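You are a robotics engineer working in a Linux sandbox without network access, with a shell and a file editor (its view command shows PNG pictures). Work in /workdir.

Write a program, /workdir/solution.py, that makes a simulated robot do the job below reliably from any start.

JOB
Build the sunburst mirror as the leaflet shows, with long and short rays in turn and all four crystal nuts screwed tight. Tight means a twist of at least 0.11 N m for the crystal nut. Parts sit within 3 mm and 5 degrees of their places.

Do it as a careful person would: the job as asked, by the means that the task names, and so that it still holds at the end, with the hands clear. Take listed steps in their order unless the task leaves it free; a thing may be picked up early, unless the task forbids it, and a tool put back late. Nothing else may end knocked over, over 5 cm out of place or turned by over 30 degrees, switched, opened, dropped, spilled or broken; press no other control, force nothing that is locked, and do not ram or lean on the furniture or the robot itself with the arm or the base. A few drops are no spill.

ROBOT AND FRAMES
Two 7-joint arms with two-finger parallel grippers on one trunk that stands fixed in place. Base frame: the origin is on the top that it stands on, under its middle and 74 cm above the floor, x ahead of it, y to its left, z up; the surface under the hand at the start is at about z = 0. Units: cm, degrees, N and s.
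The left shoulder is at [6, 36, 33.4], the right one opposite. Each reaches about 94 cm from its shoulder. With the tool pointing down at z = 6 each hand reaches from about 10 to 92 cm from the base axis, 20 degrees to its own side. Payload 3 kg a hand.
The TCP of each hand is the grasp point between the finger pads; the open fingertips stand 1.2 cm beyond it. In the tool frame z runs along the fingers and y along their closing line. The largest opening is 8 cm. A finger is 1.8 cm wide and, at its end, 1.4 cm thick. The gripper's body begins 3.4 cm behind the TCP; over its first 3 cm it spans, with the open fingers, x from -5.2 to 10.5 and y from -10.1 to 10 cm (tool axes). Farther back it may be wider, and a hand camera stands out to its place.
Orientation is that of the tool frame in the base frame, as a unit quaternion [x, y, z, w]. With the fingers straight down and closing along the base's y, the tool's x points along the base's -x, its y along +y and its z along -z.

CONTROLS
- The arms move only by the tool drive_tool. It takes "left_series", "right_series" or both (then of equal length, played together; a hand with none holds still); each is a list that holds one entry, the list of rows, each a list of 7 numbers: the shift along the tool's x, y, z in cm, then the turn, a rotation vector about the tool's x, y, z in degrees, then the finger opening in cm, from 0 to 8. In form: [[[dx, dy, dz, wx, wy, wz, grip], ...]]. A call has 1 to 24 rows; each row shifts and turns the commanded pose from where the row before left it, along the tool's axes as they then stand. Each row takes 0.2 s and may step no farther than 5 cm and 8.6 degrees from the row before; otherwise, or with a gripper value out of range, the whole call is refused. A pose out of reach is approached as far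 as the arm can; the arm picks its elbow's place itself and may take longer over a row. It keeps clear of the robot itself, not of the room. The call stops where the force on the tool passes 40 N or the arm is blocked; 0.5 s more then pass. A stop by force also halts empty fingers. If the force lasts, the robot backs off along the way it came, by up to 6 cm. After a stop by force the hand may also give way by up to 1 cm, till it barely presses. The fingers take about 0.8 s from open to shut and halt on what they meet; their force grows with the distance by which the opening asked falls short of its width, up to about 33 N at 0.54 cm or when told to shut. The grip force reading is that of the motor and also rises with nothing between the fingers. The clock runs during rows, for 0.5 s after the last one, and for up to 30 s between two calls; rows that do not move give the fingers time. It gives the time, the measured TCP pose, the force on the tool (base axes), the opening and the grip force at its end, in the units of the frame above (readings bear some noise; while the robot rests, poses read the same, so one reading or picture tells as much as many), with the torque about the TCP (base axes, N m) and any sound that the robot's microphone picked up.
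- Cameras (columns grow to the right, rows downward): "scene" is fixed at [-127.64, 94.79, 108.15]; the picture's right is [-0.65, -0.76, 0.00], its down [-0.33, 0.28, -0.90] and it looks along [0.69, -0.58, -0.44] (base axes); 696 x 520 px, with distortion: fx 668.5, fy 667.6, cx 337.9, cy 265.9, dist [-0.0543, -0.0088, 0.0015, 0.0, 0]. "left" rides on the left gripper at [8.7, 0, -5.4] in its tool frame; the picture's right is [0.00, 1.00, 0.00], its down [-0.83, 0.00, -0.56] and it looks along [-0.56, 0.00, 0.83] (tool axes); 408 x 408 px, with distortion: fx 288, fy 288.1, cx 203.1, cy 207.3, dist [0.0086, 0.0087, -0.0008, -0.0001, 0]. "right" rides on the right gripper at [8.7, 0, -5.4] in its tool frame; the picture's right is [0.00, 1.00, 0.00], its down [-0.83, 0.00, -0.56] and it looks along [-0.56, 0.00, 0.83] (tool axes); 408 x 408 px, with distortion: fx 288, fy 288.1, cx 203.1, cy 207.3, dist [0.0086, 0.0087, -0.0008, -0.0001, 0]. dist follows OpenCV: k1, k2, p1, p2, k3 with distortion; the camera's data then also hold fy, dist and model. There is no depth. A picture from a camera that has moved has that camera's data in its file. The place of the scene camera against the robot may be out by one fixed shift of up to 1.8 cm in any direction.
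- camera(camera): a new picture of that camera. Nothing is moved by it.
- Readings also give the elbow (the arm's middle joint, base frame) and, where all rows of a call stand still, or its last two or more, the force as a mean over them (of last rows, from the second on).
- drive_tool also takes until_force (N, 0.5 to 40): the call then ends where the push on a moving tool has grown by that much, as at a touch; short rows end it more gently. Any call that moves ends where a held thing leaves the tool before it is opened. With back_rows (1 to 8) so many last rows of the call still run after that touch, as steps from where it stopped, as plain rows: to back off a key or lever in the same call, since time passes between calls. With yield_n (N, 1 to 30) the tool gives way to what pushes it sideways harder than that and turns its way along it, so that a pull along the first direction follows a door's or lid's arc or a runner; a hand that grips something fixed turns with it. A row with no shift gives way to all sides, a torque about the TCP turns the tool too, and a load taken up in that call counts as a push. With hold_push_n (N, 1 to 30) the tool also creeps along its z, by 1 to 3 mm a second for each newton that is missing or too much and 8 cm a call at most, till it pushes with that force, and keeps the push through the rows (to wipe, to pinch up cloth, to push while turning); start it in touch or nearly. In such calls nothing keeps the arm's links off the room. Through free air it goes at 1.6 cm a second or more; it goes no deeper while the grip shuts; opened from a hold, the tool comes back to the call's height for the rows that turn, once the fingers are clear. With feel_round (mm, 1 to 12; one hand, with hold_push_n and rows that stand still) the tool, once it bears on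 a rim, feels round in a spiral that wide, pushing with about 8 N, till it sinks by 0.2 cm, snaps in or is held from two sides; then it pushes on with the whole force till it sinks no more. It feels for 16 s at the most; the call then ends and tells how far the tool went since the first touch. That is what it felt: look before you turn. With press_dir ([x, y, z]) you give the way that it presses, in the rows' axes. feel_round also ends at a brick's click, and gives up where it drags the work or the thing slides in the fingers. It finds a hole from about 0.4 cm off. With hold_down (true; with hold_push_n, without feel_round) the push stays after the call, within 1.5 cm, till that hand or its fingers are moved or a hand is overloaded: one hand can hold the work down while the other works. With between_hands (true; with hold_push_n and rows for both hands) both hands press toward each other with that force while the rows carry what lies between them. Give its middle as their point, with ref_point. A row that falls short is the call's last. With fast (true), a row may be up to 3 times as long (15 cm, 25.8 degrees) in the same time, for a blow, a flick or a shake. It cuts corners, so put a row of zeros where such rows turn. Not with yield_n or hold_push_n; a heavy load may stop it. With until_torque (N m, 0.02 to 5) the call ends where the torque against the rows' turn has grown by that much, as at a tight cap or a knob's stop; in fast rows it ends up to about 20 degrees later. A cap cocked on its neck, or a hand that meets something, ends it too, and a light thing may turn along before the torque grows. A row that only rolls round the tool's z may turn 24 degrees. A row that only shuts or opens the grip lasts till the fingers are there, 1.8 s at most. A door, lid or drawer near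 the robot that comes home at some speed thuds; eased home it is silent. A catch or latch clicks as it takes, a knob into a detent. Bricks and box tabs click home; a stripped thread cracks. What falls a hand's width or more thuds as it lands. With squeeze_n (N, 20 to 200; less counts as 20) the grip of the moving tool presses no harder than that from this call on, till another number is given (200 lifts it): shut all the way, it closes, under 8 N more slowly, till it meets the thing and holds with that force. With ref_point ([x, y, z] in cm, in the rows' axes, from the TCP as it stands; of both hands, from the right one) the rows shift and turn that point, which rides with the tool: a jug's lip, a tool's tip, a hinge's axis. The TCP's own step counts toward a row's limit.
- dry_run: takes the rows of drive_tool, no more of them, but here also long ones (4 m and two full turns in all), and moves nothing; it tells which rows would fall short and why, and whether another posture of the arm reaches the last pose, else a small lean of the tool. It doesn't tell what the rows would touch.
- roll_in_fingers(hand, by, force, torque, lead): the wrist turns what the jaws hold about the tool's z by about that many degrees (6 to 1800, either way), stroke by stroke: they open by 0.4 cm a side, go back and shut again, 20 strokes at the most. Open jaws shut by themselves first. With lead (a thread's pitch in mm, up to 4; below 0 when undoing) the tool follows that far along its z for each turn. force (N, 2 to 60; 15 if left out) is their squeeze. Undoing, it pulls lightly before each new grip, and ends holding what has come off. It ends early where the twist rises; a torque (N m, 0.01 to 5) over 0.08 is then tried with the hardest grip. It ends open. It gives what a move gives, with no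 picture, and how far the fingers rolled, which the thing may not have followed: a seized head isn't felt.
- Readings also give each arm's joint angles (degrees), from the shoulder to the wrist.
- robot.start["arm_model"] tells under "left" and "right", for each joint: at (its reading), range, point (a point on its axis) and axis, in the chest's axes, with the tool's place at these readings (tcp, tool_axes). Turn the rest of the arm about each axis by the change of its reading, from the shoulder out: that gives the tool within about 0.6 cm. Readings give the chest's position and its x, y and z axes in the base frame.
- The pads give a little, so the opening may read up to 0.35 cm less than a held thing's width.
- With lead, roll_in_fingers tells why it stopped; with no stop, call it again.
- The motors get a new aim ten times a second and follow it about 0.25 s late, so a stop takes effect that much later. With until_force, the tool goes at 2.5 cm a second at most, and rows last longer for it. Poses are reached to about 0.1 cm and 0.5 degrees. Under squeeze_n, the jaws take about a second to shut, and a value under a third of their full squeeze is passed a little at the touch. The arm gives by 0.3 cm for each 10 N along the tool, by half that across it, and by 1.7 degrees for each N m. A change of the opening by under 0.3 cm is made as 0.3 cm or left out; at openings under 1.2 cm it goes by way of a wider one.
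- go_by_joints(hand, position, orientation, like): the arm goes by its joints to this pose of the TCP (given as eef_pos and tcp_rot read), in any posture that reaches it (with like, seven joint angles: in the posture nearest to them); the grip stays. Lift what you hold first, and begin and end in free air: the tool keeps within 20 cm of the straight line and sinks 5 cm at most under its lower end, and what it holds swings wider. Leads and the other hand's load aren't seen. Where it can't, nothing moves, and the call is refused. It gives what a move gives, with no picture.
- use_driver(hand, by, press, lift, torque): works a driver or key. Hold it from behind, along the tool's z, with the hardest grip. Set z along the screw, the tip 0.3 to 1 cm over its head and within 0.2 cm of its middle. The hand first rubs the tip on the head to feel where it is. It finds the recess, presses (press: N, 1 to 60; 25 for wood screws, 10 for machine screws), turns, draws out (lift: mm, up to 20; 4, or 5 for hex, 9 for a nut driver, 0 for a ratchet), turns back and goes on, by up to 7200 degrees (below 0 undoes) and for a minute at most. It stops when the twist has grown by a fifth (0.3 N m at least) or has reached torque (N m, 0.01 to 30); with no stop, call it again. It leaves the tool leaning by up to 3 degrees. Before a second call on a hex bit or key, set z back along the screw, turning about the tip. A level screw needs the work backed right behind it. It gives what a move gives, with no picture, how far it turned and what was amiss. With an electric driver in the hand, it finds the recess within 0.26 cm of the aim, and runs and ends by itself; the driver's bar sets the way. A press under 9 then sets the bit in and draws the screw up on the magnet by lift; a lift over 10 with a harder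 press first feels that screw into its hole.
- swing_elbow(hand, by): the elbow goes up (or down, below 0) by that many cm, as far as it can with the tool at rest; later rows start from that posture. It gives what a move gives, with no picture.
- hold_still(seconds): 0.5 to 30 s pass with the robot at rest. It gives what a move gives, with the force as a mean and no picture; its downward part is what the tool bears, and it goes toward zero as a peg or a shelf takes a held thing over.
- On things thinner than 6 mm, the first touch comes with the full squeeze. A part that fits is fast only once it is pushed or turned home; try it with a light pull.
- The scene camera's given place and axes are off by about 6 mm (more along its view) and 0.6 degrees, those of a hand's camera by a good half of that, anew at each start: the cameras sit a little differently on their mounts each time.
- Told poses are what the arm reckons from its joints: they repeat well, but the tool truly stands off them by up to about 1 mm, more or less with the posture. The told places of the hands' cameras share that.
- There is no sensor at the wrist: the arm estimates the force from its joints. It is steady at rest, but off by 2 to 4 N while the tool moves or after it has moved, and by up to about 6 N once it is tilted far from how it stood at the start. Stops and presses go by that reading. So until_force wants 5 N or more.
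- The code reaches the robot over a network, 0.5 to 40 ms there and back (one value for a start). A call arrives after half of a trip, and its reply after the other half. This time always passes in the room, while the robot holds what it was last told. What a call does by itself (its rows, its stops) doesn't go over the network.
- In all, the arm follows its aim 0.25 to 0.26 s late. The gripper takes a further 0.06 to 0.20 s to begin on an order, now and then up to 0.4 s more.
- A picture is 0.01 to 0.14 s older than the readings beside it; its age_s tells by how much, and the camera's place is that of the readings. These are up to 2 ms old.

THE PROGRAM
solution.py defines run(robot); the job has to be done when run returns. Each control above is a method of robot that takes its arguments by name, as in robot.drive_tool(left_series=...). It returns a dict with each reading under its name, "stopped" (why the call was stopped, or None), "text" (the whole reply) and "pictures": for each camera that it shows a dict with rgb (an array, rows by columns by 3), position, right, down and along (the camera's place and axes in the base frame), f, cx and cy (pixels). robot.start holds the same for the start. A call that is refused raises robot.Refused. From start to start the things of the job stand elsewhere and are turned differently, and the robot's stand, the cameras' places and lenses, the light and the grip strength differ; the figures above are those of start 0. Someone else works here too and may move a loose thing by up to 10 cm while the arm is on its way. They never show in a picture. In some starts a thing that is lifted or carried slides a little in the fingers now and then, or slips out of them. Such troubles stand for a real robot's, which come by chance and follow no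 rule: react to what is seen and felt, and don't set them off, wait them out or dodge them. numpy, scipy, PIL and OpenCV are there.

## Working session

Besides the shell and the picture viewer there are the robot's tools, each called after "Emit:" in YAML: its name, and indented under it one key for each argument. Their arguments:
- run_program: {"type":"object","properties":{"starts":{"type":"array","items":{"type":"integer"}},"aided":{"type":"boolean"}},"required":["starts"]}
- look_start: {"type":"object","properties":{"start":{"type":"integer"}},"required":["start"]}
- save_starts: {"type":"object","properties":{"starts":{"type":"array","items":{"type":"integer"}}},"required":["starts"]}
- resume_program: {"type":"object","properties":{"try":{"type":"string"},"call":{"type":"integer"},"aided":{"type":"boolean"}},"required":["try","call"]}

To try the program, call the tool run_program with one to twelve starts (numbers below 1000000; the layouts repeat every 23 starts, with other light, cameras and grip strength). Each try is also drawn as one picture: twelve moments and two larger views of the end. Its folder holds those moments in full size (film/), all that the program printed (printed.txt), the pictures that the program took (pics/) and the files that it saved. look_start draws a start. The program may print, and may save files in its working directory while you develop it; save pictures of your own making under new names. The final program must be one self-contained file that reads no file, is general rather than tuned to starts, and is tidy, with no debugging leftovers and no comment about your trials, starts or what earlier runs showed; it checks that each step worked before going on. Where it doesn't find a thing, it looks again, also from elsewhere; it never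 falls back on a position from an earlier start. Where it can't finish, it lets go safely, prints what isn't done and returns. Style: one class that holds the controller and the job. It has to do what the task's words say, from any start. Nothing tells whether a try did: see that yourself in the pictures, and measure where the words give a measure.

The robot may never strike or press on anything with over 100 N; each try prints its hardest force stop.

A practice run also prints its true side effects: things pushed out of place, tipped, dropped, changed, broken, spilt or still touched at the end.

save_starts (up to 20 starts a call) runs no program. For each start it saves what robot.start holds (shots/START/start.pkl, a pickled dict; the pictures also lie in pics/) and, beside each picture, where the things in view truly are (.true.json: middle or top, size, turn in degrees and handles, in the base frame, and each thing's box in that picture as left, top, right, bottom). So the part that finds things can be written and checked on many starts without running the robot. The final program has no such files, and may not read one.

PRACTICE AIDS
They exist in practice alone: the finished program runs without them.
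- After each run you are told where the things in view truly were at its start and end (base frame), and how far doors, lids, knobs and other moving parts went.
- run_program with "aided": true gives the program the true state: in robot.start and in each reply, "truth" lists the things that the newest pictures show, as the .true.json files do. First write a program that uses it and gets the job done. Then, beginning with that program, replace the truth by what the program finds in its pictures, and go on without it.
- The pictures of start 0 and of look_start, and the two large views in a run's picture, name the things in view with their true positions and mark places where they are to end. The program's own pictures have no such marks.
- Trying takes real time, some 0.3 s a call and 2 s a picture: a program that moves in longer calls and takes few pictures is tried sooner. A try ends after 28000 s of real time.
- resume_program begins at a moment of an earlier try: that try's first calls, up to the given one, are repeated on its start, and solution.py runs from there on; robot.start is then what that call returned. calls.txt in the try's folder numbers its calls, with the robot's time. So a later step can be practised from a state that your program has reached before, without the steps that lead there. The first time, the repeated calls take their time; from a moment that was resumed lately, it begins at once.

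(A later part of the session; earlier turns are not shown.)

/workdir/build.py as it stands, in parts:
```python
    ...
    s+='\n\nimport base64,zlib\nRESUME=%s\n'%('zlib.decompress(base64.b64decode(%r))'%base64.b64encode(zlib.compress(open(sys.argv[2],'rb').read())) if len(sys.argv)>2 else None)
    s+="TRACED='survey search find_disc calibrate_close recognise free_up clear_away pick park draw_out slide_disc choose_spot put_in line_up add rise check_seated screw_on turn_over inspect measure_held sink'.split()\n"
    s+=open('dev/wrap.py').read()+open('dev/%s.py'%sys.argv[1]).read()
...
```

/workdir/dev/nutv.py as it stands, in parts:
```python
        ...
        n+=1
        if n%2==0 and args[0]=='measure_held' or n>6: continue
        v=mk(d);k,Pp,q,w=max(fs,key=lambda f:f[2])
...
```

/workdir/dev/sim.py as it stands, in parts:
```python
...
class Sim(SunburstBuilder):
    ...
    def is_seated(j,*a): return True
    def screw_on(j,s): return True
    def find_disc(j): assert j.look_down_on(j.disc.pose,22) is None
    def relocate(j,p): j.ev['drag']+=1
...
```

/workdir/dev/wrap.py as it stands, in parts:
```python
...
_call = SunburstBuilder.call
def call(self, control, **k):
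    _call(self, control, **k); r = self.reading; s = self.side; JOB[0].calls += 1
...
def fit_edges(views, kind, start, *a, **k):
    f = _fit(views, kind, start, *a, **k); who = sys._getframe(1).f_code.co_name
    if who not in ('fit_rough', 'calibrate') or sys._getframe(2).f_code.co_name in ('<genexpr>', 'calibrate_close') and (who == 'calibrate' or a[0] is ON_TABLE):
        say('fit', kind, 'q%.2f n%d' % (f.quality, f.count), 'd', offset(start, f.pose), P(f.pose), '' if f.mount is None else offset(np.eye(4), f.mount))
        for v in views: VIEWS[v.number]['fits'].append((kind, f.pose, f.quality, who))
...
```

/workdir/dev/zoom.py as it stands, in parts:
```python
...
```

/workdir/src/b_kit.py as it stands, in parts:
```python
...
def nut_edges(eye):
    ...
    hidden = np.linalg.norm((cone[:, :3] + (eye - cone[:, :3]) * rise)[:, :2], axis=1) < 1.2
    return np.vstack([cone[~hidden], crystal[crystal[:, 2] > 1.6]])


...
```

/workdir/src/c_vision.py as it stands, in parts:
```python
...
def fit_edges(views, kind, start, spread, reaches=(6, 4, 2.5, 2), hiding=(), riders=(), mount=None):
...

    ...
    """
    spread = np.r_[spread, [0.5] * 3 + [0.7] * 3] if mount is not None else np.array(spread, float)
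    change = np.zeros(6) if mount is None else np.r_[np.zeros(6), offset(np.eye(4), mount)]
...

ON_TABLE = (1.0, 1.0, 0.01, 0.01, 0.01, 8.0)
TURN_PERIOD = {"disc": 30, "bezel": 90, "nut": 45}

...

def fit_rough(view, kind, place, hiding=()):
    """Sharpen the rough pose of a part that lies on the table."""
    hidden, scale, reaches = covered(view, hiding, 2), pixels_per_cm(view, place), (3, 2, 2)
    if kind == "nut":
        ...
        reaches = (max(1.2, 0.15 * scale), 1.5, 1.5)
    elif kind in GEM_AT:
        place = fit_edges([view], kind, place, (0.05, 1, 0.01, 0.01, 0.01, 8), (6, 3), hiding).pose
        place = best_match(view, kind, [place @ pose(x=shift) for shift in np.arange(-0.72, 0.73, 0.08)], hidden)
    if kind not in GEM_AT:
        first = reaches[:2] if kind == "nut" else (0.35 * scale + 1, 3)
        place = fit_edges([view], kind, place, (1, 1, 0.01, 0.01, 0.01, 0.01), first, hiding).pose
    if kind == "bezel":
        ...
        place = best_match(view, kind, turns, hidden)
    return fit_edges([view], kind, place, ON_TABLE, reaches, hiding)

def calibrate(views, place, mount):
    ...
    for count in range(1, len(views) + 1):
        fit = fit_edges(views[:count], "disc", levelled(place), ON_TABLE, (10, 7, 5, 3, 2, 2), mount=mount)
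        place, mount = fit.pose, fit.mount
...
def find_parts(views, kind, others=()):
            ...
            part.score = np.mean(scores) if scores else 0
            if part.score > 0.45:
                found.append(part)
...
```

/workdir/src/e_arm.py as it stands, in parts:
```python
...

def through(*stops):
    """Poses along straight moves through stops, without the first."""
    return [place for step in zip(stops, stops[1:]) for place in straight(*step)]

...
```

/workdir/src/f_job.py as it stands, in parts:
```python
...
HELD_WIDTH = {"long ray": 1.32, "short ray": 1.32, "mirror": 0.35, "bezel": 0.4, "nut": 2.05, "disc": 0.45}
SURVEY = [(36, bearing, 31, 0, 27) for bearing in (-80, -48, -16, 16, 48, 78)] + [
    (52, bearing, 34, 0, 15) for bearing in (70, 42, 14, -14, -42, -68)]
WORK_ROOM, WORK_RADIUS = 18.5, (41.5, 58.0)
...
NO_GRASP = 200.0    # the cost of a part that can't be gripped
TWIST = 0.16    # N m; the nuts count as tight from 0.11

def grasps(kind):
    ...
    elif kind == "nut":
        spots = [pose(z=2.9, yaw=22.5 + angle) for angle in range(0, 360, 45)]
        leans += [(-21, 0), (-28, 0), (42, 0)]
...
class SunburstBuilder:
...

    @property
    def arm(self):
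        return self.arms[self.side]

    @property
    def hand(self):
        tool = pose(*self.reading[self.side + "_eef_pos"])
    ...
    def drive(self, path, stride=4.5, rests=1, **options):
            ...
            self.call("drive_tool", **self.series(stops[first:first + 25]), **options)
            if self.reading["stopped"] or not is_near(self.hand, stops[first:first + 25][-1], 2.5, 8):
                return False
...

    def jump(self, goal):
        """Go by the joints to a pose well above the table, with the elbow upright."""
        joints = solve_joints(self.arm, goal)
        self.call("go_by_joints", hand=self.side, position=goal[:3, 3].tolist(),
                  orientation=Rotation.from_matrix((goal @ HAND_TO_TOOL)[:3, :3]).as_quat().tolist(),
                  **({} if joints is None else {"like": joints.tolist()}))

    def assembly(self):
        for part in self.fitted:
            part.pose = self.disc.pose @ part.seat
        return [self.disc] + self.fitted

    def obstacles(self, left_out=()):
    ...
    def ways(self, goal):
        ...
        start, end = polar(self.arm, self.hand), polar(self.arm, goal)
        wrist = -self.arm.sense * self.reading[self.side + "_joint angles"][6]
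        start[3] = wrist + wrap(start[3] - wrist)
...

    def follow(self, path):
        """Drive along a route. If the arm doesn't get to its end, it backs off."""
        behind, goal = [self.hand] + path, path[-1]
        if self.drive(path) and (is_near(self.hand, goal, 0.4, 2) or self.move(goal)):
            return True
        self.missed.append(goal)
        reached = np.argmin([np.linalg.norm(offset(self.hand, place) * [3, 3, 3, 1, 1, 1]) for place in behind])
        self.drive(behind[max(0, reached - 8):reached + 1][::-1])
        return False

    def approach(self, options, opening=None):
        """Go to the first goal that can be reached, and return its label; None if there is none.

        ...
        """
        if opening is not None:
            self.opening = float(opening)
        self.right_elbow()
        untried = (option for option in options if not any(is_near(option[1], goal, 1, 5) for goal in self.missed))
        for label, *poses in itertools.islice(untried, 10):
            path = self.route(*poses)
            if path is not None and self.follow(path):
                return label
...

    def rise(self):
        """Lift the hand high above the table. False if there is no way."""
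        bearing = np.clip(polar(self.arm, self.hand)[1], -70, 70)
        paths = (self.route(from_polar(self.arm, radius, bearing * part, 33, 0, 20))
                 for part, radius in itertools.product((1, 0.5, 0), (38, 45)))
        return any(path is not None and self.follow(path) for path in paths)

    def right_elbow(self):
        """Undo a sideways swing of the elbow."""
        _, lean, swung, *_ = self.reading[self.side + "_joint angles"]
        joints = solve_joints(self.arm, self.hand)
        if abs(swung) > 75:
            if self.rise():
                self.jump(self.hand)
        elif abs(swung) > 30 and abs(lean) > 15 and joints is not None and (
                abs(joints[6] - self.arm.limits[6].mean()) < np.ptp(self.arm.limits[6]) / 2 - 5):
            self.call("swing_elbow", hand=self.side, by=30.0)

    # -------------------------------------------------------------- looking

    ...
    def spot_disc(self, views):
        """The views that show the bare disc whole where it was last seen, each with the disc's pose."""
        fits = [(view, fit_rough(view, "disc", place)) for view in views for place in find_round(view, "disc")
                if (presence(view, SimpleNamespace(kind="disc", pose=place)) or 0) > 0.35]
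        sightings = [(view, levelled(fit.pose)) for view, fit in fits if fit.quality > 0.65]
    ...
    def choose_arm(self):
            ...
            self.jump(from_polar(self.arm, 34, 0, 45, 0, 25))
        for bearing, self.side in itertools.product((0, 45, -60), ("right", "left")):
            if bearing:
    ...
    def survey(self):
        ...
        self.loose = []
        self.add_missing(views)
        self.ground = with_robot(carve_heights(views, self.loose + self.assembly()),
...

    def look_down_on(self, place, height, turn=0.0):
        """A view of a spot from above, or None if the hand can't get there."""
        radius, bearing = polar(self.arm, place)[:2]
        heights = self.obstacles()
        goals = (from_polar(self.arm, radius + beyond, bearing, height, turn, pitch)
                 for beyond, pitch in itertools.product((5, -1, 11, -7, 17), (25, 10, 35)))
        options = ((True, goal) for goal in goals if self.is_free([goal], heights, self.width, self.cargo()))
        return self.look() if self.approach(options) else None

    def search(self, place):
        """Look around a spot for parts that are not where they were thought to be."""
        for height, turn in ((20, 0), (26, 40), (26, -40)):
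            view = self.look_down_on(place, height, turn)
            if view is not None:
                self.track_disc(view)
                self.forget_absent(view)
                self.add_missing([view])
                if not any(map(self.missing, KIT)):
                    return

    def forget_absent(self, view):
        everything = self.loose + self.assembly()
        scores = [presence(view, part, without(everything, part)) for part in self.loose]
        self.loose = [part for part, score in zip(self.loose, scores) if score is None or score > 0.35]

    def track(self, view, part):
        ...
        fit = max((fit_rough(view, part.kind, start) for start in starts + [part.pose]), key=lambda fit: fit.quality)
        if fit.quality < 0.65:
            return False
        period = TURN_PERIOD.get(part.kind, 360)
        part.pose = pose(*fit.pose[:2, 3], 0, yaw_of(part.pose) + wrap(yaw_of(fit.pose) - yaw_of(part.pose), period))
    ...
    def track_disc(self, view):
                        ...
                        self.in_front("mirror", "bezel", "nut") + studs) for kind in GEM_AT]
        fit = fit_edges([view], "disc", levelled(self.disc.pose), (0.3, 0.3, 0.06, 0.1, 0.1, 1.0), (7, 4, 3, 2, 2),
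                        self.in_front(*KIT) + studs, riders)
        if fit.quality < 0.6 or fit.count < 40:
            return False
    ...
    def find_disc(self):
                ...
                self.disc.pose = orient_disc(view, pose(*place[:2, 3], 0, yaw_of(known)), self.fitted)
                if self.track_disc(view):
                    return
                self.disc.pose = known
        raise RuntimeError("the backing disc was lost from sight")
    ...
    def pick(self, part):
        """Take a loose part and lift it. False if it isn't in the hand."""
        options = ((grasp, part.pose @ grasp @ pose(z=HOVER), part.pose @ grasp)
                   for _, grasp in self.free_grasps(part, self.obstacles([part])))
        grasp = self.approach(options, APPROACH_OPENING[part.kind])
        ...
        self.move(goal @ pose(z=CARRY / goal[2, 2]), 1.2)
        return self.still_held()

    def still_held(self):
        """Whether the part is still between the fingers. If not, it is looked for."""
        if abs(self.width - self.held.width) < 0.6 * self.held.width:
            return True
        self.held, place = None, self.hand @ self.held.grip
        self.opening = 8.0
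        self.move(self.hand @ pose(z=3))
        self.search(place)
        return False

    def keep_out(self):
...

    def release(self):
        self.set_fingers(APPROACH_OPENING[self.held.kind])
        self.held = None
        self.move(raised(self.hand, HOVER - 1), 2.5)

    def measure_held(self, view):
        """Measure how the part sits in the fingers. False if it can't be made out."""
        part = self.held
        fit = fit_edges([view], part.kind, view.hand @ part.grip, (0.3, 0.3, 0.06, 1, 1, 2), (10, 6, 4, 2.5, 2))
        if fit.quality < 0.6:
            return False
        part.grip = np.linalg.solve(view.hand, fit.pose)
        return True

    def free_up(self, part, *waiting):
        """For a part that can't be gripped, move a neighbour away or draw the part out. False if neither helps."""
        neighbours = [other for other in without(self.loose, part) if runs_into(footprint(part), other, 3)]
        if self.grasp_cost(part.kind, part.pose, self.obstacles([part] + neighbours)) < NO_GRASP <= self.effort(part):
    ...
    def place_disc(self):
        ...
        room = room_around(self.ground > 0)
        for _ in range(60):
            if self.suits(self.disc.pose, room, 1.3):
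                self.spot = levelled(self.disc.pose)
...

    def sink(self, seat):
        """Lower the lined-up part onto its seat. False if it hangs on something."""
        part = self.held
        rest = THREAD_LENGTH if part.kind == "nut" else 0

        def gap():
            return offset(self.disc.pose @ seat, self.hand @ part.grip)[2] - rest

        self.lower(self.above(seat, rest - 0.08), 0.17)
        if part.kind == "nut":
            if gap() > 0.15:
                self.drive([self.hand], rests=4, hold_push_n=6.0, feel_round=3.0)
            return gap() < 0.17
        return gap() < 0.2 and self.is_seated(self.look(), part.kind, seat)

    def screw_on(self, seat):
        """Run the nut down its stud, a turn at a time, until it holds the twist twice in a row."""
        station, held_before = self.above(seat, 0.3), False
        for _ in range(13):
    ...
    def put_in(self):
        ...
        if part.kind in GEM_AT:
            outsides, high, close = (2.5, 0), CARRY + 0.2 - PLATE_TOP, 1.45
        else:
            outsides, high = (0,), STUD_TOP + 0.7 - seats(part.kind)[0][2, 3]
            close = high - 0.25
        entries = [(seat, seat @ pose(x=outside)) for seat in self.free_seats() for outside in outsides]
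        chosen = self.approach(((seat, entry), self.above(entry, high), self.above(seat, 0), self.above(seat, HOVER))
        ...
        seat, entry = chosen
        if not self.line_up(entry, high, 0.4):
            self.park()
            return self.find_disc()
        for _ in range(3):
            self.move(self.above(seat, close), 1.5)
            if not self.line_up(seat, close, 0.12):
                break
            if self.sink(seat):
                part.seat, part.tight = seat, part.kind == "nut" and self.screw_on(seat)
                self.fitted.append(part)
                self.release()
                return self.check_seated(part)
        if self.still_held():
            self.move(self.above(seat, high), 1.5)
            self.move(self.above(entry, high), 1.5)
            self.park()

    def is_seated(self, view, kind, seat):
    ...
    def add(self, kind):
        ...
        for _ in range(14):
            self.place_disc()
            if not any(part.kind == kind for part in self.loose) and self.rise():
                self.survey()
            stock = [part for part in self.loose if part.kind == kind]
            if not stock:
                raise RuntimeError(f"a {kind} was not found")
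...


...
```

```bash
cd /workdir
cat > /tmp/e.py <<'E'
import sys;sys.path.insert(0,'.')
from ed import *
# ---- vision
rep('c','[0.5] * 3 + [0.7] * 3]','0.4, 0.4, 0.8, 0.5, 0.5, 0.5]')
rep('c','''def fit_rough(view, kind, place, hiding=()):
    """Sharpen the rough pose of a part that lies on the table."""
''','''def fit_rough(view, kind, place, hiding=(), height_spread=0.01):
    """Sharpen the rough pose of a part that lies on the table."""
''')
rep('c','''place = fit_edges([view], kind, place, (1, 1, 0.01, 0.01, 0.01, 0.01), first, hiding).pose''','''place = fit_edges([view], kind, place, (1, 1, height_spread, 0.01, 0.01, 0.01), first, hiding).pose''')
rep('c','''    return fit_edges([view], kind, place, ON_TABLE, reaches, hiding)''','''    return fit_edges([view], kind, place, (1, 1, height_spread, 0.01, 0.01, 8), reaches, hiding)''')
rep('c','''ON_TABLE = (1.0, 1.0, 0.01, 0.01, 0.01, 8.0)
TURN_PERIOD''','''def first_good(fits):
    """The first of a series of fits that is beyond doubt; failing that, the best. Ties go to the earlier one."""
    best = next(fits)
    while best.quality < 0.85 and (fit := next(fits, None)):
        if fit.quality > best.quality + 0.05:
            best = fit
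    return best


TURN_PERIOD''')
rep('c','levelled(place), ON_TABLE, (10, 7, 5, 3, 2, 2), mount=mount)','levelled(place), (1, 1, 0.01, 0.01, 0.01, 8), (10, 7, 5, 3, 2, 2),\n                        mount=mount)')
# ---- job
rep('f','''    def call(self, control''','''    @property
    def slipped(self):
        """Whether the fingers have closed on the place of the part that they held."""
        return self.held is not None and self.width < 0.4 * self.held.width

    def call(self, control''')
rep('f','''            if self.reading["stopped"] or not is_near''','''            if self.reading["stopped"] or self.slipped or not is_near''')
fn('f','jump','''
    def jump(self, goal):
        """Go by the joints to a pose well above the table, with the elbow upright. False if the robot refuses."""
        joints = solve_joints(self.arm, goal)
        try:
            self.call("go_by_joints", hand=self.side, position=goal[:3, 3].tolist(),
                      orientation=Rotation.from_matrix((goal @ HAND_TO_TOOL)[:3, :3]).as_quat().tolist(),
                      **({} if joints is None else {"like": joints.tolist()}))
        except self.robot.Refused:
            return False
        return True
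''')
fn('f','follow','''
    def follow(self, path):
        """Drive along a route. If the arm can't get to its end, it backs off."""
        behind, goal = [self.hand] + path, path[-1]
        if self.drive(path) and (is_near(self.hand, goal, 0.4, 2) or self.move(goal)):
            return True
        if not self.slipped:
            self.missed.append(goal)
            reached = np.argmin([np.linalg.norm(offset(self.hand, place) * [3, 3, 3, 1, 1, 1]) for place in behind])
            self.drive(behind[max(0, reached - 8):reached + 1][::-1])
        return False
''')
rep('f','''        if opening is not None:
            self.opening = float(opening)
        self.right_elbow()
''','''        if opening is not None and opening != self.opening:
            self.set_fingers(opening)
        self.right_elbow()
''')
rep('f','''            path = self.route(*poses)
            if path is not None and self.follow(path):''','''            path = None if self.slipped else self.route(*poses)
            if path is not None and self.follow(path):''')
fn('f','rise','''
    def rise(self):
        """Lift the empty hand high above the table and set the elbow upright. False if there is no way."""
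        bearing = np.clip(polar(self.arm, self.hand)[1], -70, 70)
        for part, radius in itertools.product((1, 0.5, 0), (45, 38)):
            path = self.route(from_polar(self.arm, radius, bearing * part, 33, 0, 20))
            if path is not None and self.follow(path) and (abs(self.joints[2]) < 45 or self.jump(self.hand)):
                return True
        return False

    def swing_round(self, radius, bearing, *rest):
        """From high above the table, go round the arm's base to a polar pose. False if the robot refuses."""
        start = polar(self.arm, self.hand)[1]
        return all(self.jump(from_polar(self.arm, radius, stop, *rest))
                   for stop in np.linspace(start, bearing, 2 + int(abs(bearing - start) / 90))[1:])
''')
fn('f','right_elbow','''
    def right_elbow(self):
        """Undo a sideways swing of the elbow."""
        _, lean, swung, *_ = self.joints
        joints = solve_joints(self.arm, self.hand)
        if abs(swung) > 75:
            if not self.held:
                self.rise()
        elif abs(swung) > 30 and abs(lean) > 15 and joints is not None and (
                abs(joints[6] - self.arm.limits[6].mean()) < np.ptp(self.arm.limits[6]) / 2 - 5):
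            self.call("swing_elbow", hand=self.side, by=30.0)
''')
rep('f','''    @property
    def width(self):''','''    @property
    def joints(self):
        return self.reading[self.side + "_joint angles"]

    @property
    def width(self):''')
rep('f','''self.arm.sense * self.reading[self.side + "_joint angles"][6]''','''self.arm.sense * self.joints[6]''')
rep('f','''fit_rough(view, "disc", place)) for view in views for place in find_round(view, "disc")
                if (presence''','''fit_rough(view, "disc", place, height_spread=1.0))
                for view in views for place in find_round(view, "disc")
                if (presence''')
rep('f','''itertools.product((0, 45, -60), ("right", "left"))''','''itertools.product((0, 25, 50), ("right", "left"))''')
fn('f','survey','''
    def sweep(self, twist=0.0):
        """Pictures of the whole table from above."""
        views = []
        self.set_fingers(8)
        for radius, bearing, z, pitch in SURVEY:
            if self.swing_round(radius, self.arm.sense * bearing, z, twist * (abs(bearing) < 60), pitch):
                self.call("hold_still", seconds=0.5)
                views.append(self.look())
        self.swing_round(36, polar(self.arm, self.hand)[1], 31, 0, 27)
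        return views

    def survey(self):
        """Find the disc and the loose parts, and map all else."""
        views = self.sweep()
        self.tone = table_tone(views)
        for view in views:
            classify(view, self.tone)
        sightings = self.spot_disc(views)
        if not sightings:
            raise RuntimeError("the backing disc was not found")
        seen_in = [view for view, _ in sightings]
        fit = calibrate(seen_in, sightings[0][1], self.mount)
        self.mount = fit.mount
        for view in views:
            set_mount(view, self.mount)
        self.disc = SimpleNamespace(kind="disc", pose=orient_bare_disc(seen_in, levelled(fit.pose)))
        self.take_stock(views)
        if not self.all_known():
            views += self.sweep(40)
            self.take_stock(views)
        self.ground = with_robot(carve_heights(views, self.loose + self.assembly()),
                                 [arm.base for arm in self.arms.values()])
''')
rep('f','''SURVEY = [(36, bearing, 31, 0, 27) for bearing in (-80, -48, -16, 16, 48, 78)] + [
    (52, bearing, 34, 0, 15) for''','''SURVEY = [(36, bearing, 31, 27) for bearing in (-80, -48, -16, 16, 48, 78)] + [
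    (52, bearing, 34, 15) for''')
fn('f','add_missing','''
    def all_known(self):
        return not any(map(self.missing, KIT))

    def take_stock(self, views):
        """Forget the loose parts that pictures show to be gone, and find the ones that are missing."""
        everything = self.loose + self.assembly()
        for part in list(self.loose):
            scores = [presence(view, part, without(everything, part)) for view in views]
            if max((score for score in scores if score is not None), default=1) < 0.4:
                self.loose = without(self.loose, part)
        for kind in filter(self.missing, KIT):
            for part in find_parts(views, kind, self.loose + self.assembly())[:self.missing(kind)]:
                self.loose.append(part)
                if self.ground is not None:
                    self.ground[(grown(with_parts(np.zeros(MAP_SHAPE), [part]), 2) > 0) & (self.ground < 5)] = 0
''')
rep('c','''            if part.score > 0.45:''','''            if part.quality + part.score > 1.62:''')
fn('f','forget_absent','')
fn('f','look_down_on','''
    def look_down_on(self, place, height, turn=0.0):
        """A view of a spot from above, past the open fingers, or None if the hand can't get there."""
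        radius, bearing = polar(self.arm, place)[:2]
        heights = self.obstacles()
        goals = (from_polar(self.arm, radius + beyond, bearing, height, turn, pitch)
                 for beyond, pitch in itertools.product((5, -1, 11, -7, 17), (25, 10, 35)))
        if not self.approach((True, goal) for goal in goals if self.is_free([goal], heights, 8)):
            return None
        self.set_fingers(8)
        return self.look()

    def turn_to(self, place):
        """If a spot lies far round the arm's base, go there high up, which spares the elbow, and look around."""
        bearing = np.clip(polar(self.arm, place)[1], -78, 78)
        if (abs(bearing - polar(self.arm, self.hand)[1]) > 40 or abs(self.joints[2]) > 45) and self.rise():
            self.set_fingers(8)
            self.swing_round(36, bearing, 31, 0, 27)
            self.call("hold_still", seconds=0.5)
            self.take_stock([self.look()])
''')
fn('f','search','''
    def search(self, place):
        """Look around a spot, and then all over the table, for parts that are not where they were thought to be."""
        for height, turn in ((22, 0), (28, 40), (28, -40)):
            view = self.look_down_on(place, height, turn)
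            if view is not None:
                self.track_disc(view)
                self.take_stock([view])
                if self.all_known():
                    return
        for twist in (0, 40, -40):
            if not self.all_known() and self.rise():
                self.take_stock(self.sweep(twist))
        for kind in filter(self.missing, KIT):
            raise RuntimeError(f"a {kind} was not found")
''')
rep('f','''        if fit.quality < 0.65:
            return False
        period''','''        if fit.quality < 0.7:
            return False
        period''')
rep('f','''        fit = fit_edges([view], "disc", levelled(self.disc.pose), (0.3, 0.3, 0.06, 0.1, 0.1, 1.0), (7, 4, 3, 2, 2),
                        self.in_front(*KIT) + studs, riders)
''','''        fit = first_good(fit_edges([view], "disc", levelled(self.disc.pose) @ pose(*shift), (0.3, 0.3, 0.06, 0.1, 0.1, 1.0),
                                   (7, 4, 3, 2, 2), self.in_front(*KIT) + studs, riders)
                         for shift in [(0, 0), *ring(0.4, 0, 6)])
''')
rep('f','''        options = ((grasp, part.pose @ grasp @ pose(z=HOVER), part.pose @ grasp)
                   for _, grasp''','''        self.turn_to(part.pose)
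        if not any(part is other for other in self.loose):
            return False
        options = ((grasp, part.pose @ grasp @ pose(z=HOVER), part.pose @ grasp)
                   for _, grasp''')
fn('f','still_held','''
    def still_held(self):
        """Whether the part is still between the fingers. If not, it is looked for."""
        if not self.slipped:
            return True
        self.held, place = None, self.hand @ self.held.grip
        self.move(raised(self.hand, 4), 2.0)
        self.search(place)
        return False
''')
fn('f','release','''
    def release(self):
        kind, self.held = self.held.kind, None
        self.set_fingers(APPROACH_OPENING[kind])
        self.move(raised(self.hand, HOVER - 1), 2.5)
''')
fn('f','measure_held','''
    def measure_held(self, view):
        """Measure how the part sits in the fingers, where it may have slid. False if it can't be made out."""
        part = self.held
        guesses = [(0, 0.06, 1), (0, 0.3, 1), (0, 0.1, 6), (0.4, 0.3, 3), (-0.4, 0.3, 3)]
        fit = first_good(fit_edges([view], part.kind, view.hand @ pose(x=shift) @ part.grip, (0.3, 0.3, slid, tipped, tipped, 2),
                                   (10, 6, 4, 2.5, 2)) for shift, slid, tipped in guesses)
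        if fit.quality < 0.6:
            return False
        part.grip = np.linalg.solve(view.hand, fit.pose)
        return True
''')
fn('f','sink','''
    def sink(self, seat):
        """Lower the lined-up part onto its seat, feeling for the way in if it hangs. False if it doesn't get there."""
        part = self.held
        rest = THREAD_LENGTH if part.kind == "nut" else 0

        def is_down():
            return offset(self.disc.pose @ seat, self.hand @ part.grip)[2] - rest < 0.17

        stops = [self.above(seat, rest - 0.08)]
        if part.kind in GEM_AT:
            stops[:0] = self.above(seat @ HUB_CLEARANCE, 1.1), self.above(seat, 0.95)
        self.drive(through(self.hand, *stops, step=0.08), 0.17, until_force=7.0)
        if not (is_down() or self.slipped):
            self.drive([self.hand], rests=4, hold_push_n=6.0, feel_round=2.5,
                       press_dir=(-(self.hand @ HAND_TO_TOOL)[2, :3]).tolist())
        return is_down() and not self.slipped and (part.kind == "nut" or self.is_seated(self.look(), part.kind, seat))
''')
rep('e','''def through(*stops):
    """Poses along straight moves through stops, without the first."""
    return [place for step in zip(stops, stops[1:]) for place in straight(*step)]''','''def through(*stops, step=1.0):
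    """Poses along straight moves through stops, without the first."""
    return [place for start, end in zip(stops, stops[1:]) for place in straight(start, end, step)]''')
rep('f','''TWIST = 0.16''','''HUB_CLEARANCE = pose(x=0.12)    # a ray passes the hub's edge this far out
TWIST = 0.16''')
fn('f','screw_on','''
    def roll(self, nut, angle):
        """Turn the nut between the fingers. Gives how far they rolled, and whether it held the twist."""
        station = self.hand
        self.call("roll_in_fingers", hand=self.side, by=float(angle), force=15.0, torque=TWIST, lead=10 * THREAD_PITCH)
        self.opening = APPROACH_OPENING["nut"]
        rolled, holds = abs(self.reading["fingers rolled"]), "twist" in (self.reading["stopped"] or "")
        nut.turned += rolled
        self.move(pose(*station[:2, 3], self.nut_station(nut)[2, 3], yaw_of(self.hand)))
        return rolled, holds

    def nut_station(self, nut):
        """Where the hand stands to turn a nut on its stud, with the fingertips above the bezel."""
        return raised(self.disc.pose @ nut.seat, NUT_GRIP + max(0.1, THREAD_LENGTH - THREAD_PITCH * nut.turned / 360))

    def run_down(self, nut):
        """Run a nut down to just above the bezel. Tightened alone, it would tip the bezel up."""
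        for _ in range(8):
            if nut.turned > LOOSE_TURNS * 360 - 30 or self.roll(nut, min(360, LOOSE_TURNS * 360 - nut.turned))[1]:
                return

    def tighten(self, nut):
        """Turn a nut until it holds the twist. True if it did so without having moved."""
        bearing, heights = polar(self.arm, self.nut_station(nut))[1], self.obstacles(self.assembly())
        goals = [pose(*self.nut_station(nut)[:3, 3], bearing + self.arm.sense * turn) for turn in (0, 45, -45, 90)]
        if not self.approach(((True, raised(goal, 3), goal) for goal in goals
                              if self.is_free([goal], heights, APPROACH_OPENING["nut"])), APPROACH_OPENING["nut"]):
            return False
        if not self.track_disc(self.look()):
            self.find_disc()
            return False
        goal, before, holds = pose(*self.nut_station(nut)[:3, 3], yaw_of(self.hand)), nut.turned, False
        if self.move(raised(goal, 2.5)) and self.lower(goal):
            for _ in range(3):
                holds = holds or self.roll(nut, 360)[1]
        self.move(raised(self.hand, 3), 2.5)
        return holds and nut.turned - before < 40

    def tighten_nuts(self):
        """Go over the nuts crosswise until all four, one after the other, hold the twist without moving."""
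        nuts = sorted((part for part in self.fitted if part.kind == "nut"), key=lambda nut: yaw_of(nut.seat))
        in_a_row = 0
        for nut in [nuts[index] for index in (0, 2, 1, 3)] * 6:
            in_a_row = in_a_row + 1 if self.tighten(nut) else 0
            if in_a_row == len(nuts):
                return
        raise RuntimeError("the nuts would not get tight")
''')
rep('f','''TWIST = 0.16''','''NUT_GRIP = 2.9    # height of the TCP above a nut's foot
LOOSE_TURNS = 5
TWIST = 0.16''')
rep('f','pose(z=2.9, yaw=22.5 + angle)','pose(z=NUT_GRIP, yaw=22.5 + angle)')
rep('f','''            outsides, high, close = (2.5, 0), CARRY + 0.2 - PLATE_TOP, 1.45
        else:
            outsides, high = (0,), STUD_TOP + 0.7 - seats(part.kind)[0][2, 3]
            close = high - 0.25
''','''            outsides, high, close, aside = (2.5, 0), CARRY + 0.2 - PLATE_TOP, 1.55, HUB_CLEARANCE
        else:
            outsides, high = (0,), STUD_TOP + 1.0 - seats(part.kind)[0][2, 3]
            close, aside = high - 0.55, np.eye(4)
''')
rep('f','''        if not self.line_up(entry, high, 0.4):
            self.park()
            return self.find_disc()
        for _ in range(3):
            self.move(self.above(seat, close), 1.5)
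            if not self.line_up(seat, close, 0.12):
                break
            if self.sink(seat):
                part.seat, part.tight = seat, part.kind == "nut" and self.screw_on(seat)
                self.fitted.append(part)
                self.release()
                return self.check_seated(part)
        if self.still_held():
            self.move(self.above(seat, high), 1.5)
            self.move(self.above(entry, high), 1.5)
            self.park()
''','''        if self.line_up(entry, high, 0.4):
            for _ in range(3):
                self.move(self.above(seat @ aside, close), 1.5)
                if self.slipped or not self.line_up(seat @ aside, close, 0.12):
                    break
                if self.sink(seat):
                    part.seat, part.turned = seat, 0
                    self.fitted.append(part)
                    if part.kind == "nut":
                        self.run_down(part)
                    self.release()
                    return self.check_seated(part)
            if not self.slipped:
                self.drive(through(self.hand, self.above(seat, high), self.above(entry, high)), 1.5)
        if self.still_held():
            self.park()
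        self.find_disc()
''')
rep('f','''                if self.track_disc(view):
                    return
                self.disc.pose = known''','''                if self.track_disc(view):
                    return self.take_stock([view])
                self.disc.pose = known''')
rep('f','''            self.place_disc()
            if not any(part.kind == kind for part in self.loose) and self.rise():
                self.survey()
            stock = [part for part in self.loose if part.kind == kind]
            if not stock:
                raise RuntimeError(f"a {kind} was not found")
            if self.pick(min(stock, key=self.effort)):''','''            if kind in GEM_AT:
                self.place_disc()
            if not self.all_known():
                self.search(self.hand)
            if self.pick(min((part for part in self.loose if part.kind == kind), key=self.effort)):''')
rep('f','''        for _ in range(60):
            if self.suits''','''        for _ in range(40):
            if not self.all_known():
                self.search(self.hand)
            if self.suits''')
rep('f','''                self.add(kind)

''','''                self.add(kind)
        self.tighten_nuts()
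        self.rise()

''')
rep('f','''        if not any(part is other for other in self.loose):
            return False
''','''        if not any(part is other for other in self.loose):
            if not self.all_known():
                self.search(part.pose)
            return False
''')
E
python /tmp/e.py && sed -i "s/screw_on turn_over/run_down tighten turn_to turn_over/" build.py && sed -i "s/a\[0\] is ON_TABLE/a[0][5] == 8/" dev/wrap.py && echo "    j.tighten_nuts();j.rise()" >> dev/m5.py && python build.py m5 && grep -n ON_TABLE src/* dev/sim.py; cat dev/sim.py | head -70
```

```text
"""kinematic test of the planner on the surveyed maps, with random moves of parts"""
exec(open('dev/off.py').read())
import traceback,collections
class Fake:
    def __init__(s,st): s.start=st
    def dry_run(s,**k): return dict(text='every row is in reach')
class Sim(SunburstBuilder):
    def sethand(j,T):
        j.reading=dict(j.reading,stopped=None);j.reading[j.side+'_eef_pos']=T[:3,3];j.reading[j.side+'_tcp_rot']=Rotation.from_matrix((T@HAND_TO_TOOL)[:3,:3]).as_quat()
        q=solve_joints(j.arm,T)
        if q is not None: j.reading[j.side+'_joint angles']=q
        else: j.ev['noik']+=1
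    def call(j,c,**k):
        if c=='drive_tool':
            T=j.hand@HAND_TO_TOOL
            for r in k[j.side+'_series'][0]: T=T@nudge(r[:6])
            j.sethand(T@HAND_TO_TOOL);j.reading[j.side+'_width']=max(j.opening,j.w if j.opening==0 else 0)
            if j.held: j.top=max(j.top,j.hand[2,3])
    def look(j): return None
    def track(j,v,p): return True
    def track_disc(j,v): return True
    def measure_held(j,v): return True
    def is_seated(j,*a): return True
    def screw_on(j,s): return True
    def find_disc(j): assert j.look_down_on(j.disc.pose,22) is None
    def relocate(j,p): j.ev['drag']+=1
    def pick(j,p):
        if j.rng.uniform()<j.pm and not hasattr(p,'moved'):
            p.moved=1;H=j.obstacles([p])
            for _ in range(50):
                T=pose(*carry(pose(yaw=j.rng.uniform(0,360)),[j.rng.uniform(4,10),0,0]))@p.pose
                if not grown(H,.5)[map_cells(carry(T,underside(p.kind)))].any(): p.pose=T;j.ev['moved']+=1;break
        j.w=HELD_WIDTH[p.kind];j.last=p;return super().pick(p)
    def park(j,*a): j.ev['park']+=1;return super().park(*a)
    def clear_away(j,*a): j.ev['clear']+=1;return super().clear_away(*a)
    def slide_disc(j): j.w=.45;j.ev['slide']+=1;super().slide_disc();j.disc.pose=pose(*j.spot[:2,3],0,yaw_of(j.disc.pose))
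    def follow(j,path):
        if j.held:
            z=max(p[2,3] for p in path)
            if z>12: j.ev['high']+=1
        return super().follow(path)
def make(s,seed=0,pm=0):
    H,parts,hand=pickle.load(open(f'v/map{s}.pkl','rb'));st=pickle.load(open(f'shots/{s}/start.pkl','rb'))
    j=Sim(Fake(st));j.side=hand;j.ev=collections.Counter();j.rng=np.random.default_rng(seed*100+s);j.pm=pm;j.w=0;j.top=0
    P=map_points();H=H.copy();H[(np.hypot(P[...,0]+2,P[...,1])<10.6)&(P[...,0]>-7)]=0
    if hand=='left': H[(P[...,0]>-1)&(P[...,0]<30)&(P[...,1]<-6)&(P[...,1]>-45)&(np.hypot(P[...,0]-6,P[...,1]+36)>9)&((P[...,0]>5)|(P[...,1]>-27))]=0
    j.ground=with_robot(H,[a.base for a in j.arms.values()])
    j.disc=[p for p in parts if p.kind=='disc'][0];j.loose=[p for p in parts if p.kind!='disc']
    j.sethand(from_polar(j.arm,36,0,31,0,27));return j
if __name__=='__main__':
  seed,pm=int(sys.argv[1]),float(sys.argv[2])
  for s in map(int,sys.argv[3:]):
    j=make(s,seed,pm);t=time.time();msg='ok'
    try:
        j.place_disc()
        for k,n in KIT.items():
            for _ in range(n): j.add(k)
    except RuntimeError as e: msg=str(e)+' '+str(polar(j.arm,j.last.pose)[:4].round())+str(j.last.pose[:2,3].round())
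    print(s,j.side[0],len(j.fitted),'spot',polar(j.arm,j.disc.pose)[:2].round(),dict(j.ev),'%.0fs'%(time.time()-t),msg,flush=True)
```

```bash
cd /workdir && cat > /tmp/e.py <<'E'
import sys;sys.path.insert(0,'.')
from ed import *
fn('f','roll','''
    def turn_nut(self, nut, angle):
        """Turn the nut between the fingers, a turn at a time, up to an angle. True as soon as it holds the twist."""
        station = self.hand
        for done in range(0, angle, 360):
            self.call("roll_in_fingers", hand=self.side, by=360.0, force=15.0, torque=TWIST, lead=10 * THREAD_PITCH)
            self.opening = APPROACH_OPENING["nut"]
            nut.turned += abs(self.reading["fingers rolled"])
            if self.reading["stopped"]:
                return "twist" in self.reading["stopped"]
            self.move(pose(*station[:2, 3], self.nut_station(nut)[2, 3], yaw_of(self.hand)))
        return False
'''.replace('for done in range(0, angle, 360)','for _ in range(turns)').replace('nut, angle):','nut, turns):').replace('a turn at a time, up to an angle','by some turns at the most'))
fn('f','run_down','')
rep('f','''                        self.run_down(part)
''','''                        self.turn_nut(part, LOOSE_TURNS)
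''')
rep('f','''LOOSE_TURNS = 5
''','''LOOSE_TURNS = 5    # these leave a nut just above the bezel, which one tight nut alone would tip up
''')
rep('f','''        goal, before, holds = pose(*self.nut_station(nut)[:3, 3], yaw_of(self.hand)), nut.turned, False
        if self.move(raised(goal, 2.5)) and self.lower(goal):
            for _ in range(3):
                holds = holds or self.roll(nut, 360)[1]
''','''        goal, before = pose(*self.nut_station(nut)[:3, 3], yaw_of(self.hand)), nut.turned
        holds = self.move(raised(goal, 2.5)) and self.lower(goal) and self.turn_nut(nut, 3)
''')
E
python /tmp/e.py; sed -i "s/def screw_on(j,s): return True/def turn_nut(j,*a): return True\n    def take_stock(j,*a): pass\n    def jump(j,g): j.sethand(g);return True/; s/for _ in range(n): j.add(k)/for _ in range(n): j.add(k)\n        j.tighten_nuts()/; s/s.start=st/s.start=st;s.Refused=KeyError/" dev/sim.py; sed -i "s/run_down tighten/turn_nut tighten/" build.py; python build.py m5; export OMP_NUM_THREADS=1 OPENBLAS_NUM_THREADS=1; (python dev/sim.py 1 0 2 15 &) ; python dev/sim.py 1 0 17 20; cat > /tmp/t.py <<'E'
import sys
sys.path.insert(0,'.')
__name__='x'
exec(open('dev/vw.py').read())
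for run in sorted(glob.glob('runs/016*')):
    V=loadv(run[5:]);vs=[d for d in V if 28<d['hand'][2,3]<38 and d['disc'] is None]
    if len(vs)<12: 
        j=SunburstBuilder.__new__(SunburstBuilder);print(run,[len(j.spot_disc([mk(d)])) for d in V]);continue
    j=SunburstBuilder(SimpleNamespace(start=pickle.load(open('shots/0/start.pkl','rb'))));views=[mk(d) for d in vs]
    j.sweep=lambda *a:list(views)
    j.survey();print(run[-2:],offset(np.eye(4),j.mount),len(j.loose),{k:round(min(p.quality+p.score for p in j.loose if p.kind==k),2) for k in KIT},flush=True)
E
python /tmp/t.py | sed 's/np.float..//g'
```

```text
2 r 18 spot [42. 54.] {'park': 9, 'high': 9, 'slide': 1} 18s ok
17 l 18 spot [ 42. -60.] {'park': 11, 'drag': 4, 'slide': 1} 25s ok
15 r 18 spot [42. 52.] {'park': 10, 'slide': 1, 'drag': 3, 'clear': 1} 21s ok
20 l 18 spot [47. 38.] {'park': 6, 'slide': 1, 'clear': 1, 'drag': 2, 'noik': 1} 17s ok
24 [-0.29 -0.16  0.34  0.17 -0.5  -0.31] 18 {'long ray': (1.89), 'short ray': (1.92), 'mirror': (1.88), 'bezel': (1.81), 'nut': (1.63)}
25 [-0.18 -0.09 -0.21  0.3  -0.06 -0.18] 18 {'long ray': (1.89), 'short ray': (1.77), 'mirror': (1.88), 'bezel': (1.86), 'nut': (1.72)}
27 [ 0.09  0.17 -0.19 -0.16 -0.13  0.06] 18 {'long ray': (1.94), 'short ray': (1.94), 'mirror': (1.95), 'bezel': (1.9), 'nut': (1.87)}
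29 [ 0.03  0.31 -0.09  0.    0.08  0.03] 18 {'long ray': (1.91), 'short ray': (1.92), 'mirror': (1.94), 'bezel': (1.8), 'nut': (1.83)}
30 [ 0.12  0.07 -0.22  0.15  0.04  0.11] 18 {'long ray': (1.95), 'short ray': (1.95), 'mirror': (1.96), 'bezel': (1.88), 'nut': (1.85)}
31 [-0.06  0.06  0.29 -0.13  0.1  -0.06] 17 {'long ray': (1.95), 'short ray': (1.92), 'mirror': (1.92), 'bezel': (1.8), 'nut': (1.86)}
35 [ 0.13 -0.14 -0.05  0.1  -0.08  0.09] 18 {'long ray': (1.93), 'short ray': (1.94), 'mirror': (1.9), 'bezel': (1.93), 'nut': (1.87)}
38 [ 0.12 -0.03 -0.31  0.3   0.11  0.13] 18 {'long ray': (1.87), 'short ray': (1.87), 'mirror': (1.91), 'bezel': (1.91), 'nut': (1.82)}
39 [-0.18  0.2   1.26 -0.14 -0.07 -0.18] 18 {'long ray': (1.93), 'short ray': (1.89), 'mirror': (1.97), 'bezel': (1.9), 'nut': (1.77)}
40 [0.13 0.12 0.22 0.3  0.11 0.13] 18 {'long ray': (1.95), 'short ray': (1.82), 'mirror': (1.93), 'bezel': (1.94), 'nut': (1.89)}
43 [ 0.03  0.38 -0.44 -0.1   0.17  0.06] 18 {'long ray': (1.93), 'short ray': (1.93), 'mirror': (1.91), 'bezel': (1.91), 'nut': (1.89)}
44 [-0.06  0.13 -0.11 -0.05  0.09 -0.09] 18 {'long ray': (1.92), 'short ray': (1.88), 'mirror': (1.89), 'bezel': (1.9), 'nut': (1.83)}
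```

```bash
cd /workdir && cat > /tmp/t.py <<'E'
import sys
sys.path.insert(0,'.')
__name__='x'
exec(open('dev/vw.py').read())
for run in ('016_start31','016_start24'):
    V=loadv(run);vs=[d for d in V if 28<d['hand'][2,3]<38 and d['disc'] is None]
    j=SunburstBuilder(SimpleNamespace(start=pickle.load(open('shots/0/start.pkl','rb'))));views=[mk(d) for d in vs]
    j.sweep=lambda *a:list(views)
    j.survey();first=next(d for d in V if d['loose']);others=[p for p in j.loose if p.kind!='nut']+[j.disc]
    for n in first['loose']:
        if n.kind!='nut': continue
        out=[]
        for i,v in enumerate(views):
            pr=presence(v,n,others)
            if pr is None: continue
            c=[p for p in find_round(v,'nut',covered(v,placed_solids(others),1)) if distance(p,n.pose)<1.5]
            out.append('v%d pr%.2f '%(i,pr)+('q%.2f'%fit_rough(v,'nut',c[0],placed_solids(others)).quality if c else 'none'))
        print(P(n.pose),out)
E
python /tmp/t.py
```

```text
(25.24,-80.04,0.00 y2.2 t0.0) ['v0 pr0.88 q0.96', 'v10 pr0.95 q0.96', 'v11 pr0.93 q1.00']
(17.80,-76.41,0.00 y1.3 t0.0) ['v0 pr0.93 q0.92', 'v1 pr0.92 q0.96', 'v10 pr0.96 q1.00', 'v11 pr0.92 q0.95']
(9.77,-66.48,0.00 y-0.7 t0.0) ['v0 pr0.89 q0.93', 'v1 pr0.89 q0.98']
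(17.98,-66.05,0.00 y1.2 t0.0) ['v0 pr0.89 q0.55', 'v1 pr0.84 q0.73']
(26.96,-80.32,0.00 y0.3 t0.0) ['v0 pr0.91 q0.89', 'v1 pr0.95 q0.39', 'v10 pr0.91 q0.93', 'v11 pr0.93 q1.00']
(36.70,-71.79,0.00 y8.4 t0.0) ['v0 pr0.93 q0.98', 'v1 pr0.90 q0.87', 'v2 pr0.89 q0.92', 'v10 pr0.87 q0.70', 'v11 pr0.95 q0.98']
(21.95,-67.63,0.00 y11.3 t0.0) ['v0 pr0.81 q0.74', 'v1 pr0.86 q0.84', 'v11 pr0.84 q0.55']
(19.15,-59.84,0.00 y12.2 t0.0) ['v0 pr0.85 q0.72', 'v1 pr0.90 q0.57', 'v2 pr0.88 q0.89']
```

```bash
cd /workdir && cat >> /tmp/t.py <<'E'
E
cat > /tmp/t2.py <<'E'
import sys
sys.path.insert(0,'.')
__name__='x'
exec(open('dev/vw.py').read())
ims=[]
for run,L in (('016_start31',((0,3),(1,3))),('016_start24',((1,0),(11,2),(1,3),(0,3)))):
    V=loadv(run);vs=[d for d in V if 28<d['hand'][2,3]<38 and d['disc'] is None];first=next(d for d in V if d['loose'])
    for i,k in L:
        v=mk(dict(vs[i],mount=first['mount'],tone=first['tone']));n=[p for p in first['loose'] if p.kind=='nut'][k]
        f=fit_rough(v,'nut',n.pose);c=project(v,n.pose[:3,3]+[0,0,1.5]).astype(int)
        a=cv2.resize(v.rgb[c[1]-20:c[1]+20,c[0]-20:c[0]+20],(400,400),interpolation=cv2.INTER_CUBIC)
        for u in project(v,carry(f.pose,edges_of('nut',eye_in(v,f.pose))[:,:3])): cv2.circle(a,tuple(np.round((u+.5-c+20)*10-.5).astype(int).tolist()),1,(0,255,0),-1)
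        cv2.putText(a,'q%.2f n%d'%(f.quality,f.count),(2,14),0,.5,(255,255,0));ims.append(a)
mont(ims,'v/a.png',3,1)
E
python /tmp/t2.py
```

```text
(no output)
```

View /workdir/v/a.png

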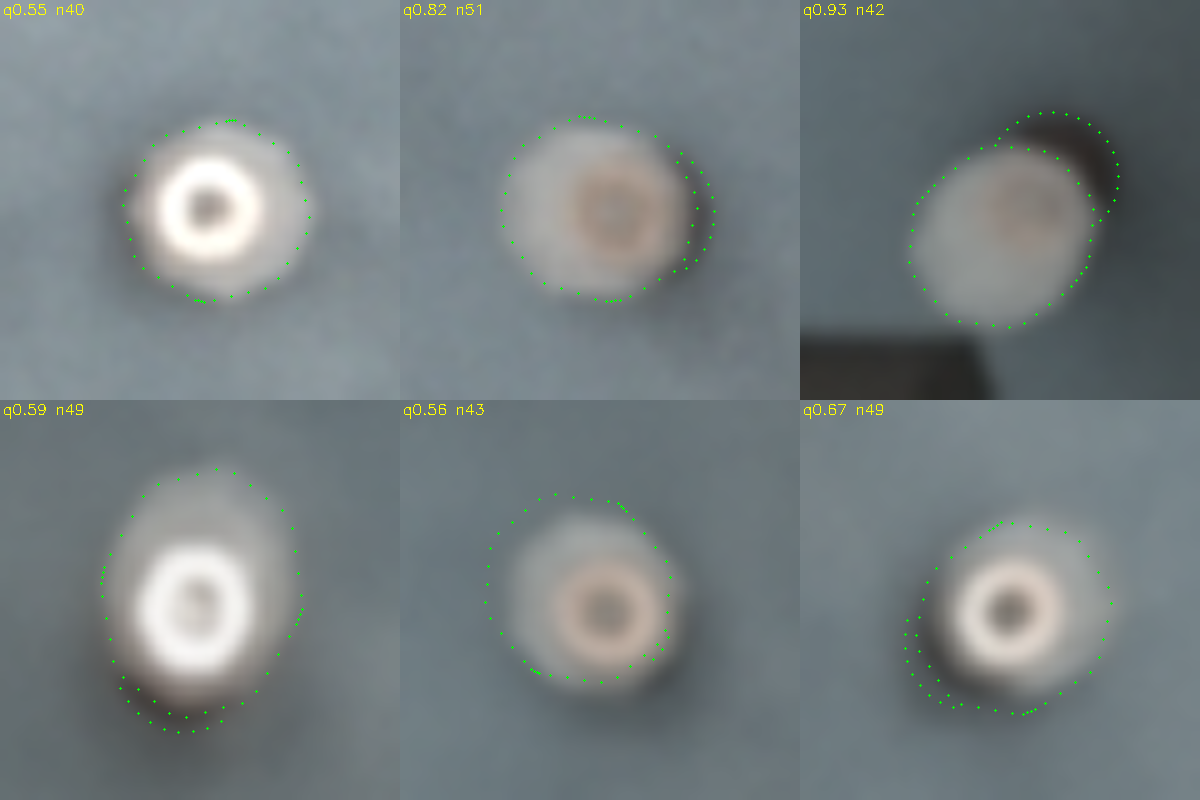

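```bash
cd /workdir && cat > /tmp/e.py <<'E'
import sys;sys.path.insert(0,'.')
from ed import *
rep('b','''    return np.vstack([cone[~hidden], crystal[crystal[:, 2] > 1.6]])''','''    collar = round_edge(*NUT_CONE[1], 24)    # shines through the crystal, and from afar outshines it
    return np.vstack([cone[~hidden], crystal[crystal[:, 2] > 1.6]] + [collar] * bool(eye[2] > 22))''')
E
python /tmp/e.py; cat >> /tmp/t.py <<'E'
for run,i in (('016_start27',7),('016_start29',7),('016_start38',7),('016_start43',2)):
    V=loadv(run);first=next(d for d in V if d['loose']);v=mk(dict(V[i],mount=first['mount'],tone=first['tone']))
    out=[]
    for c in find_round(v,'nut'):
        if abs(c[0,3]-29.5)<3 and abs(abs(c[1,3])-29.5)<3:
            f=fit_rough(v,'nut',c);out.append('%.2f+%.2f'%(f.quality,presence(v,SimpleNamespace(kind='nut',pose=f.pose))))
    print('finial',out)
E
python /tmp/t.py
```

```text
(25.24,-80.04,0.00 y2.2 t0.0) ['v0 pr0.88 q0.88', 'v10 pr0.95 q0.84', 'v11 pr0.93 q0.81']
(17.80,-76.41,0.00 y1.3 t0.0) ['v0 pr0.93 q0.84', 'v1 pr0.92 q0.85', 'v10 pr0.96 q0.87', 'v11 pr0.92 q0.81']
(9.77,-66.48,0.00 y-0.7 t0.0) ['v0 pr0.89 q0.97', 'v1 pr0.89 q0.85']
(17.98,-66.05,0.00 y1.2 t0.0) ['v0 pr0.89 q0.67', 'v1 pr0.84 q0.67']
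(26.96,-80.32,0.00 y0.3 t0.0) ['v0 pr0.91 q0.78', 'v1 pr0.95 q0.76', 'v10 pr0.91 q0.82', 'v11 pr0.93 q0.73']
(36.70,-71.79,0.00 y8.4 t0.0) ['v0 pr0.93 q0.86', 'v1 pr0.90 q0.77', 'v2 pr0.89 q0.79', 'v10 pr0.87 q0.66', 'v11 pr0.95 q0.82']
(21.95,-67.63,0.00 y11.3 t0.0) ['v0 pr0.81 q0.68', 'v1 pr0.86 q0.73', 'v11 pr0.84 q0.63']
(19.15,-59.84,0.00 y12.2 t0.0) ['v0 pr0.85 q0.74', 'v1 pr0.90 q0.64', 'v2 pr0.88 q0.93']
finial ['0.77+0.71', '0.71+0.96']
finial ['0.73+0.81', '0.66+0.95']
finial ['0.54+0.87', '0.61+0.95']
finial []
```

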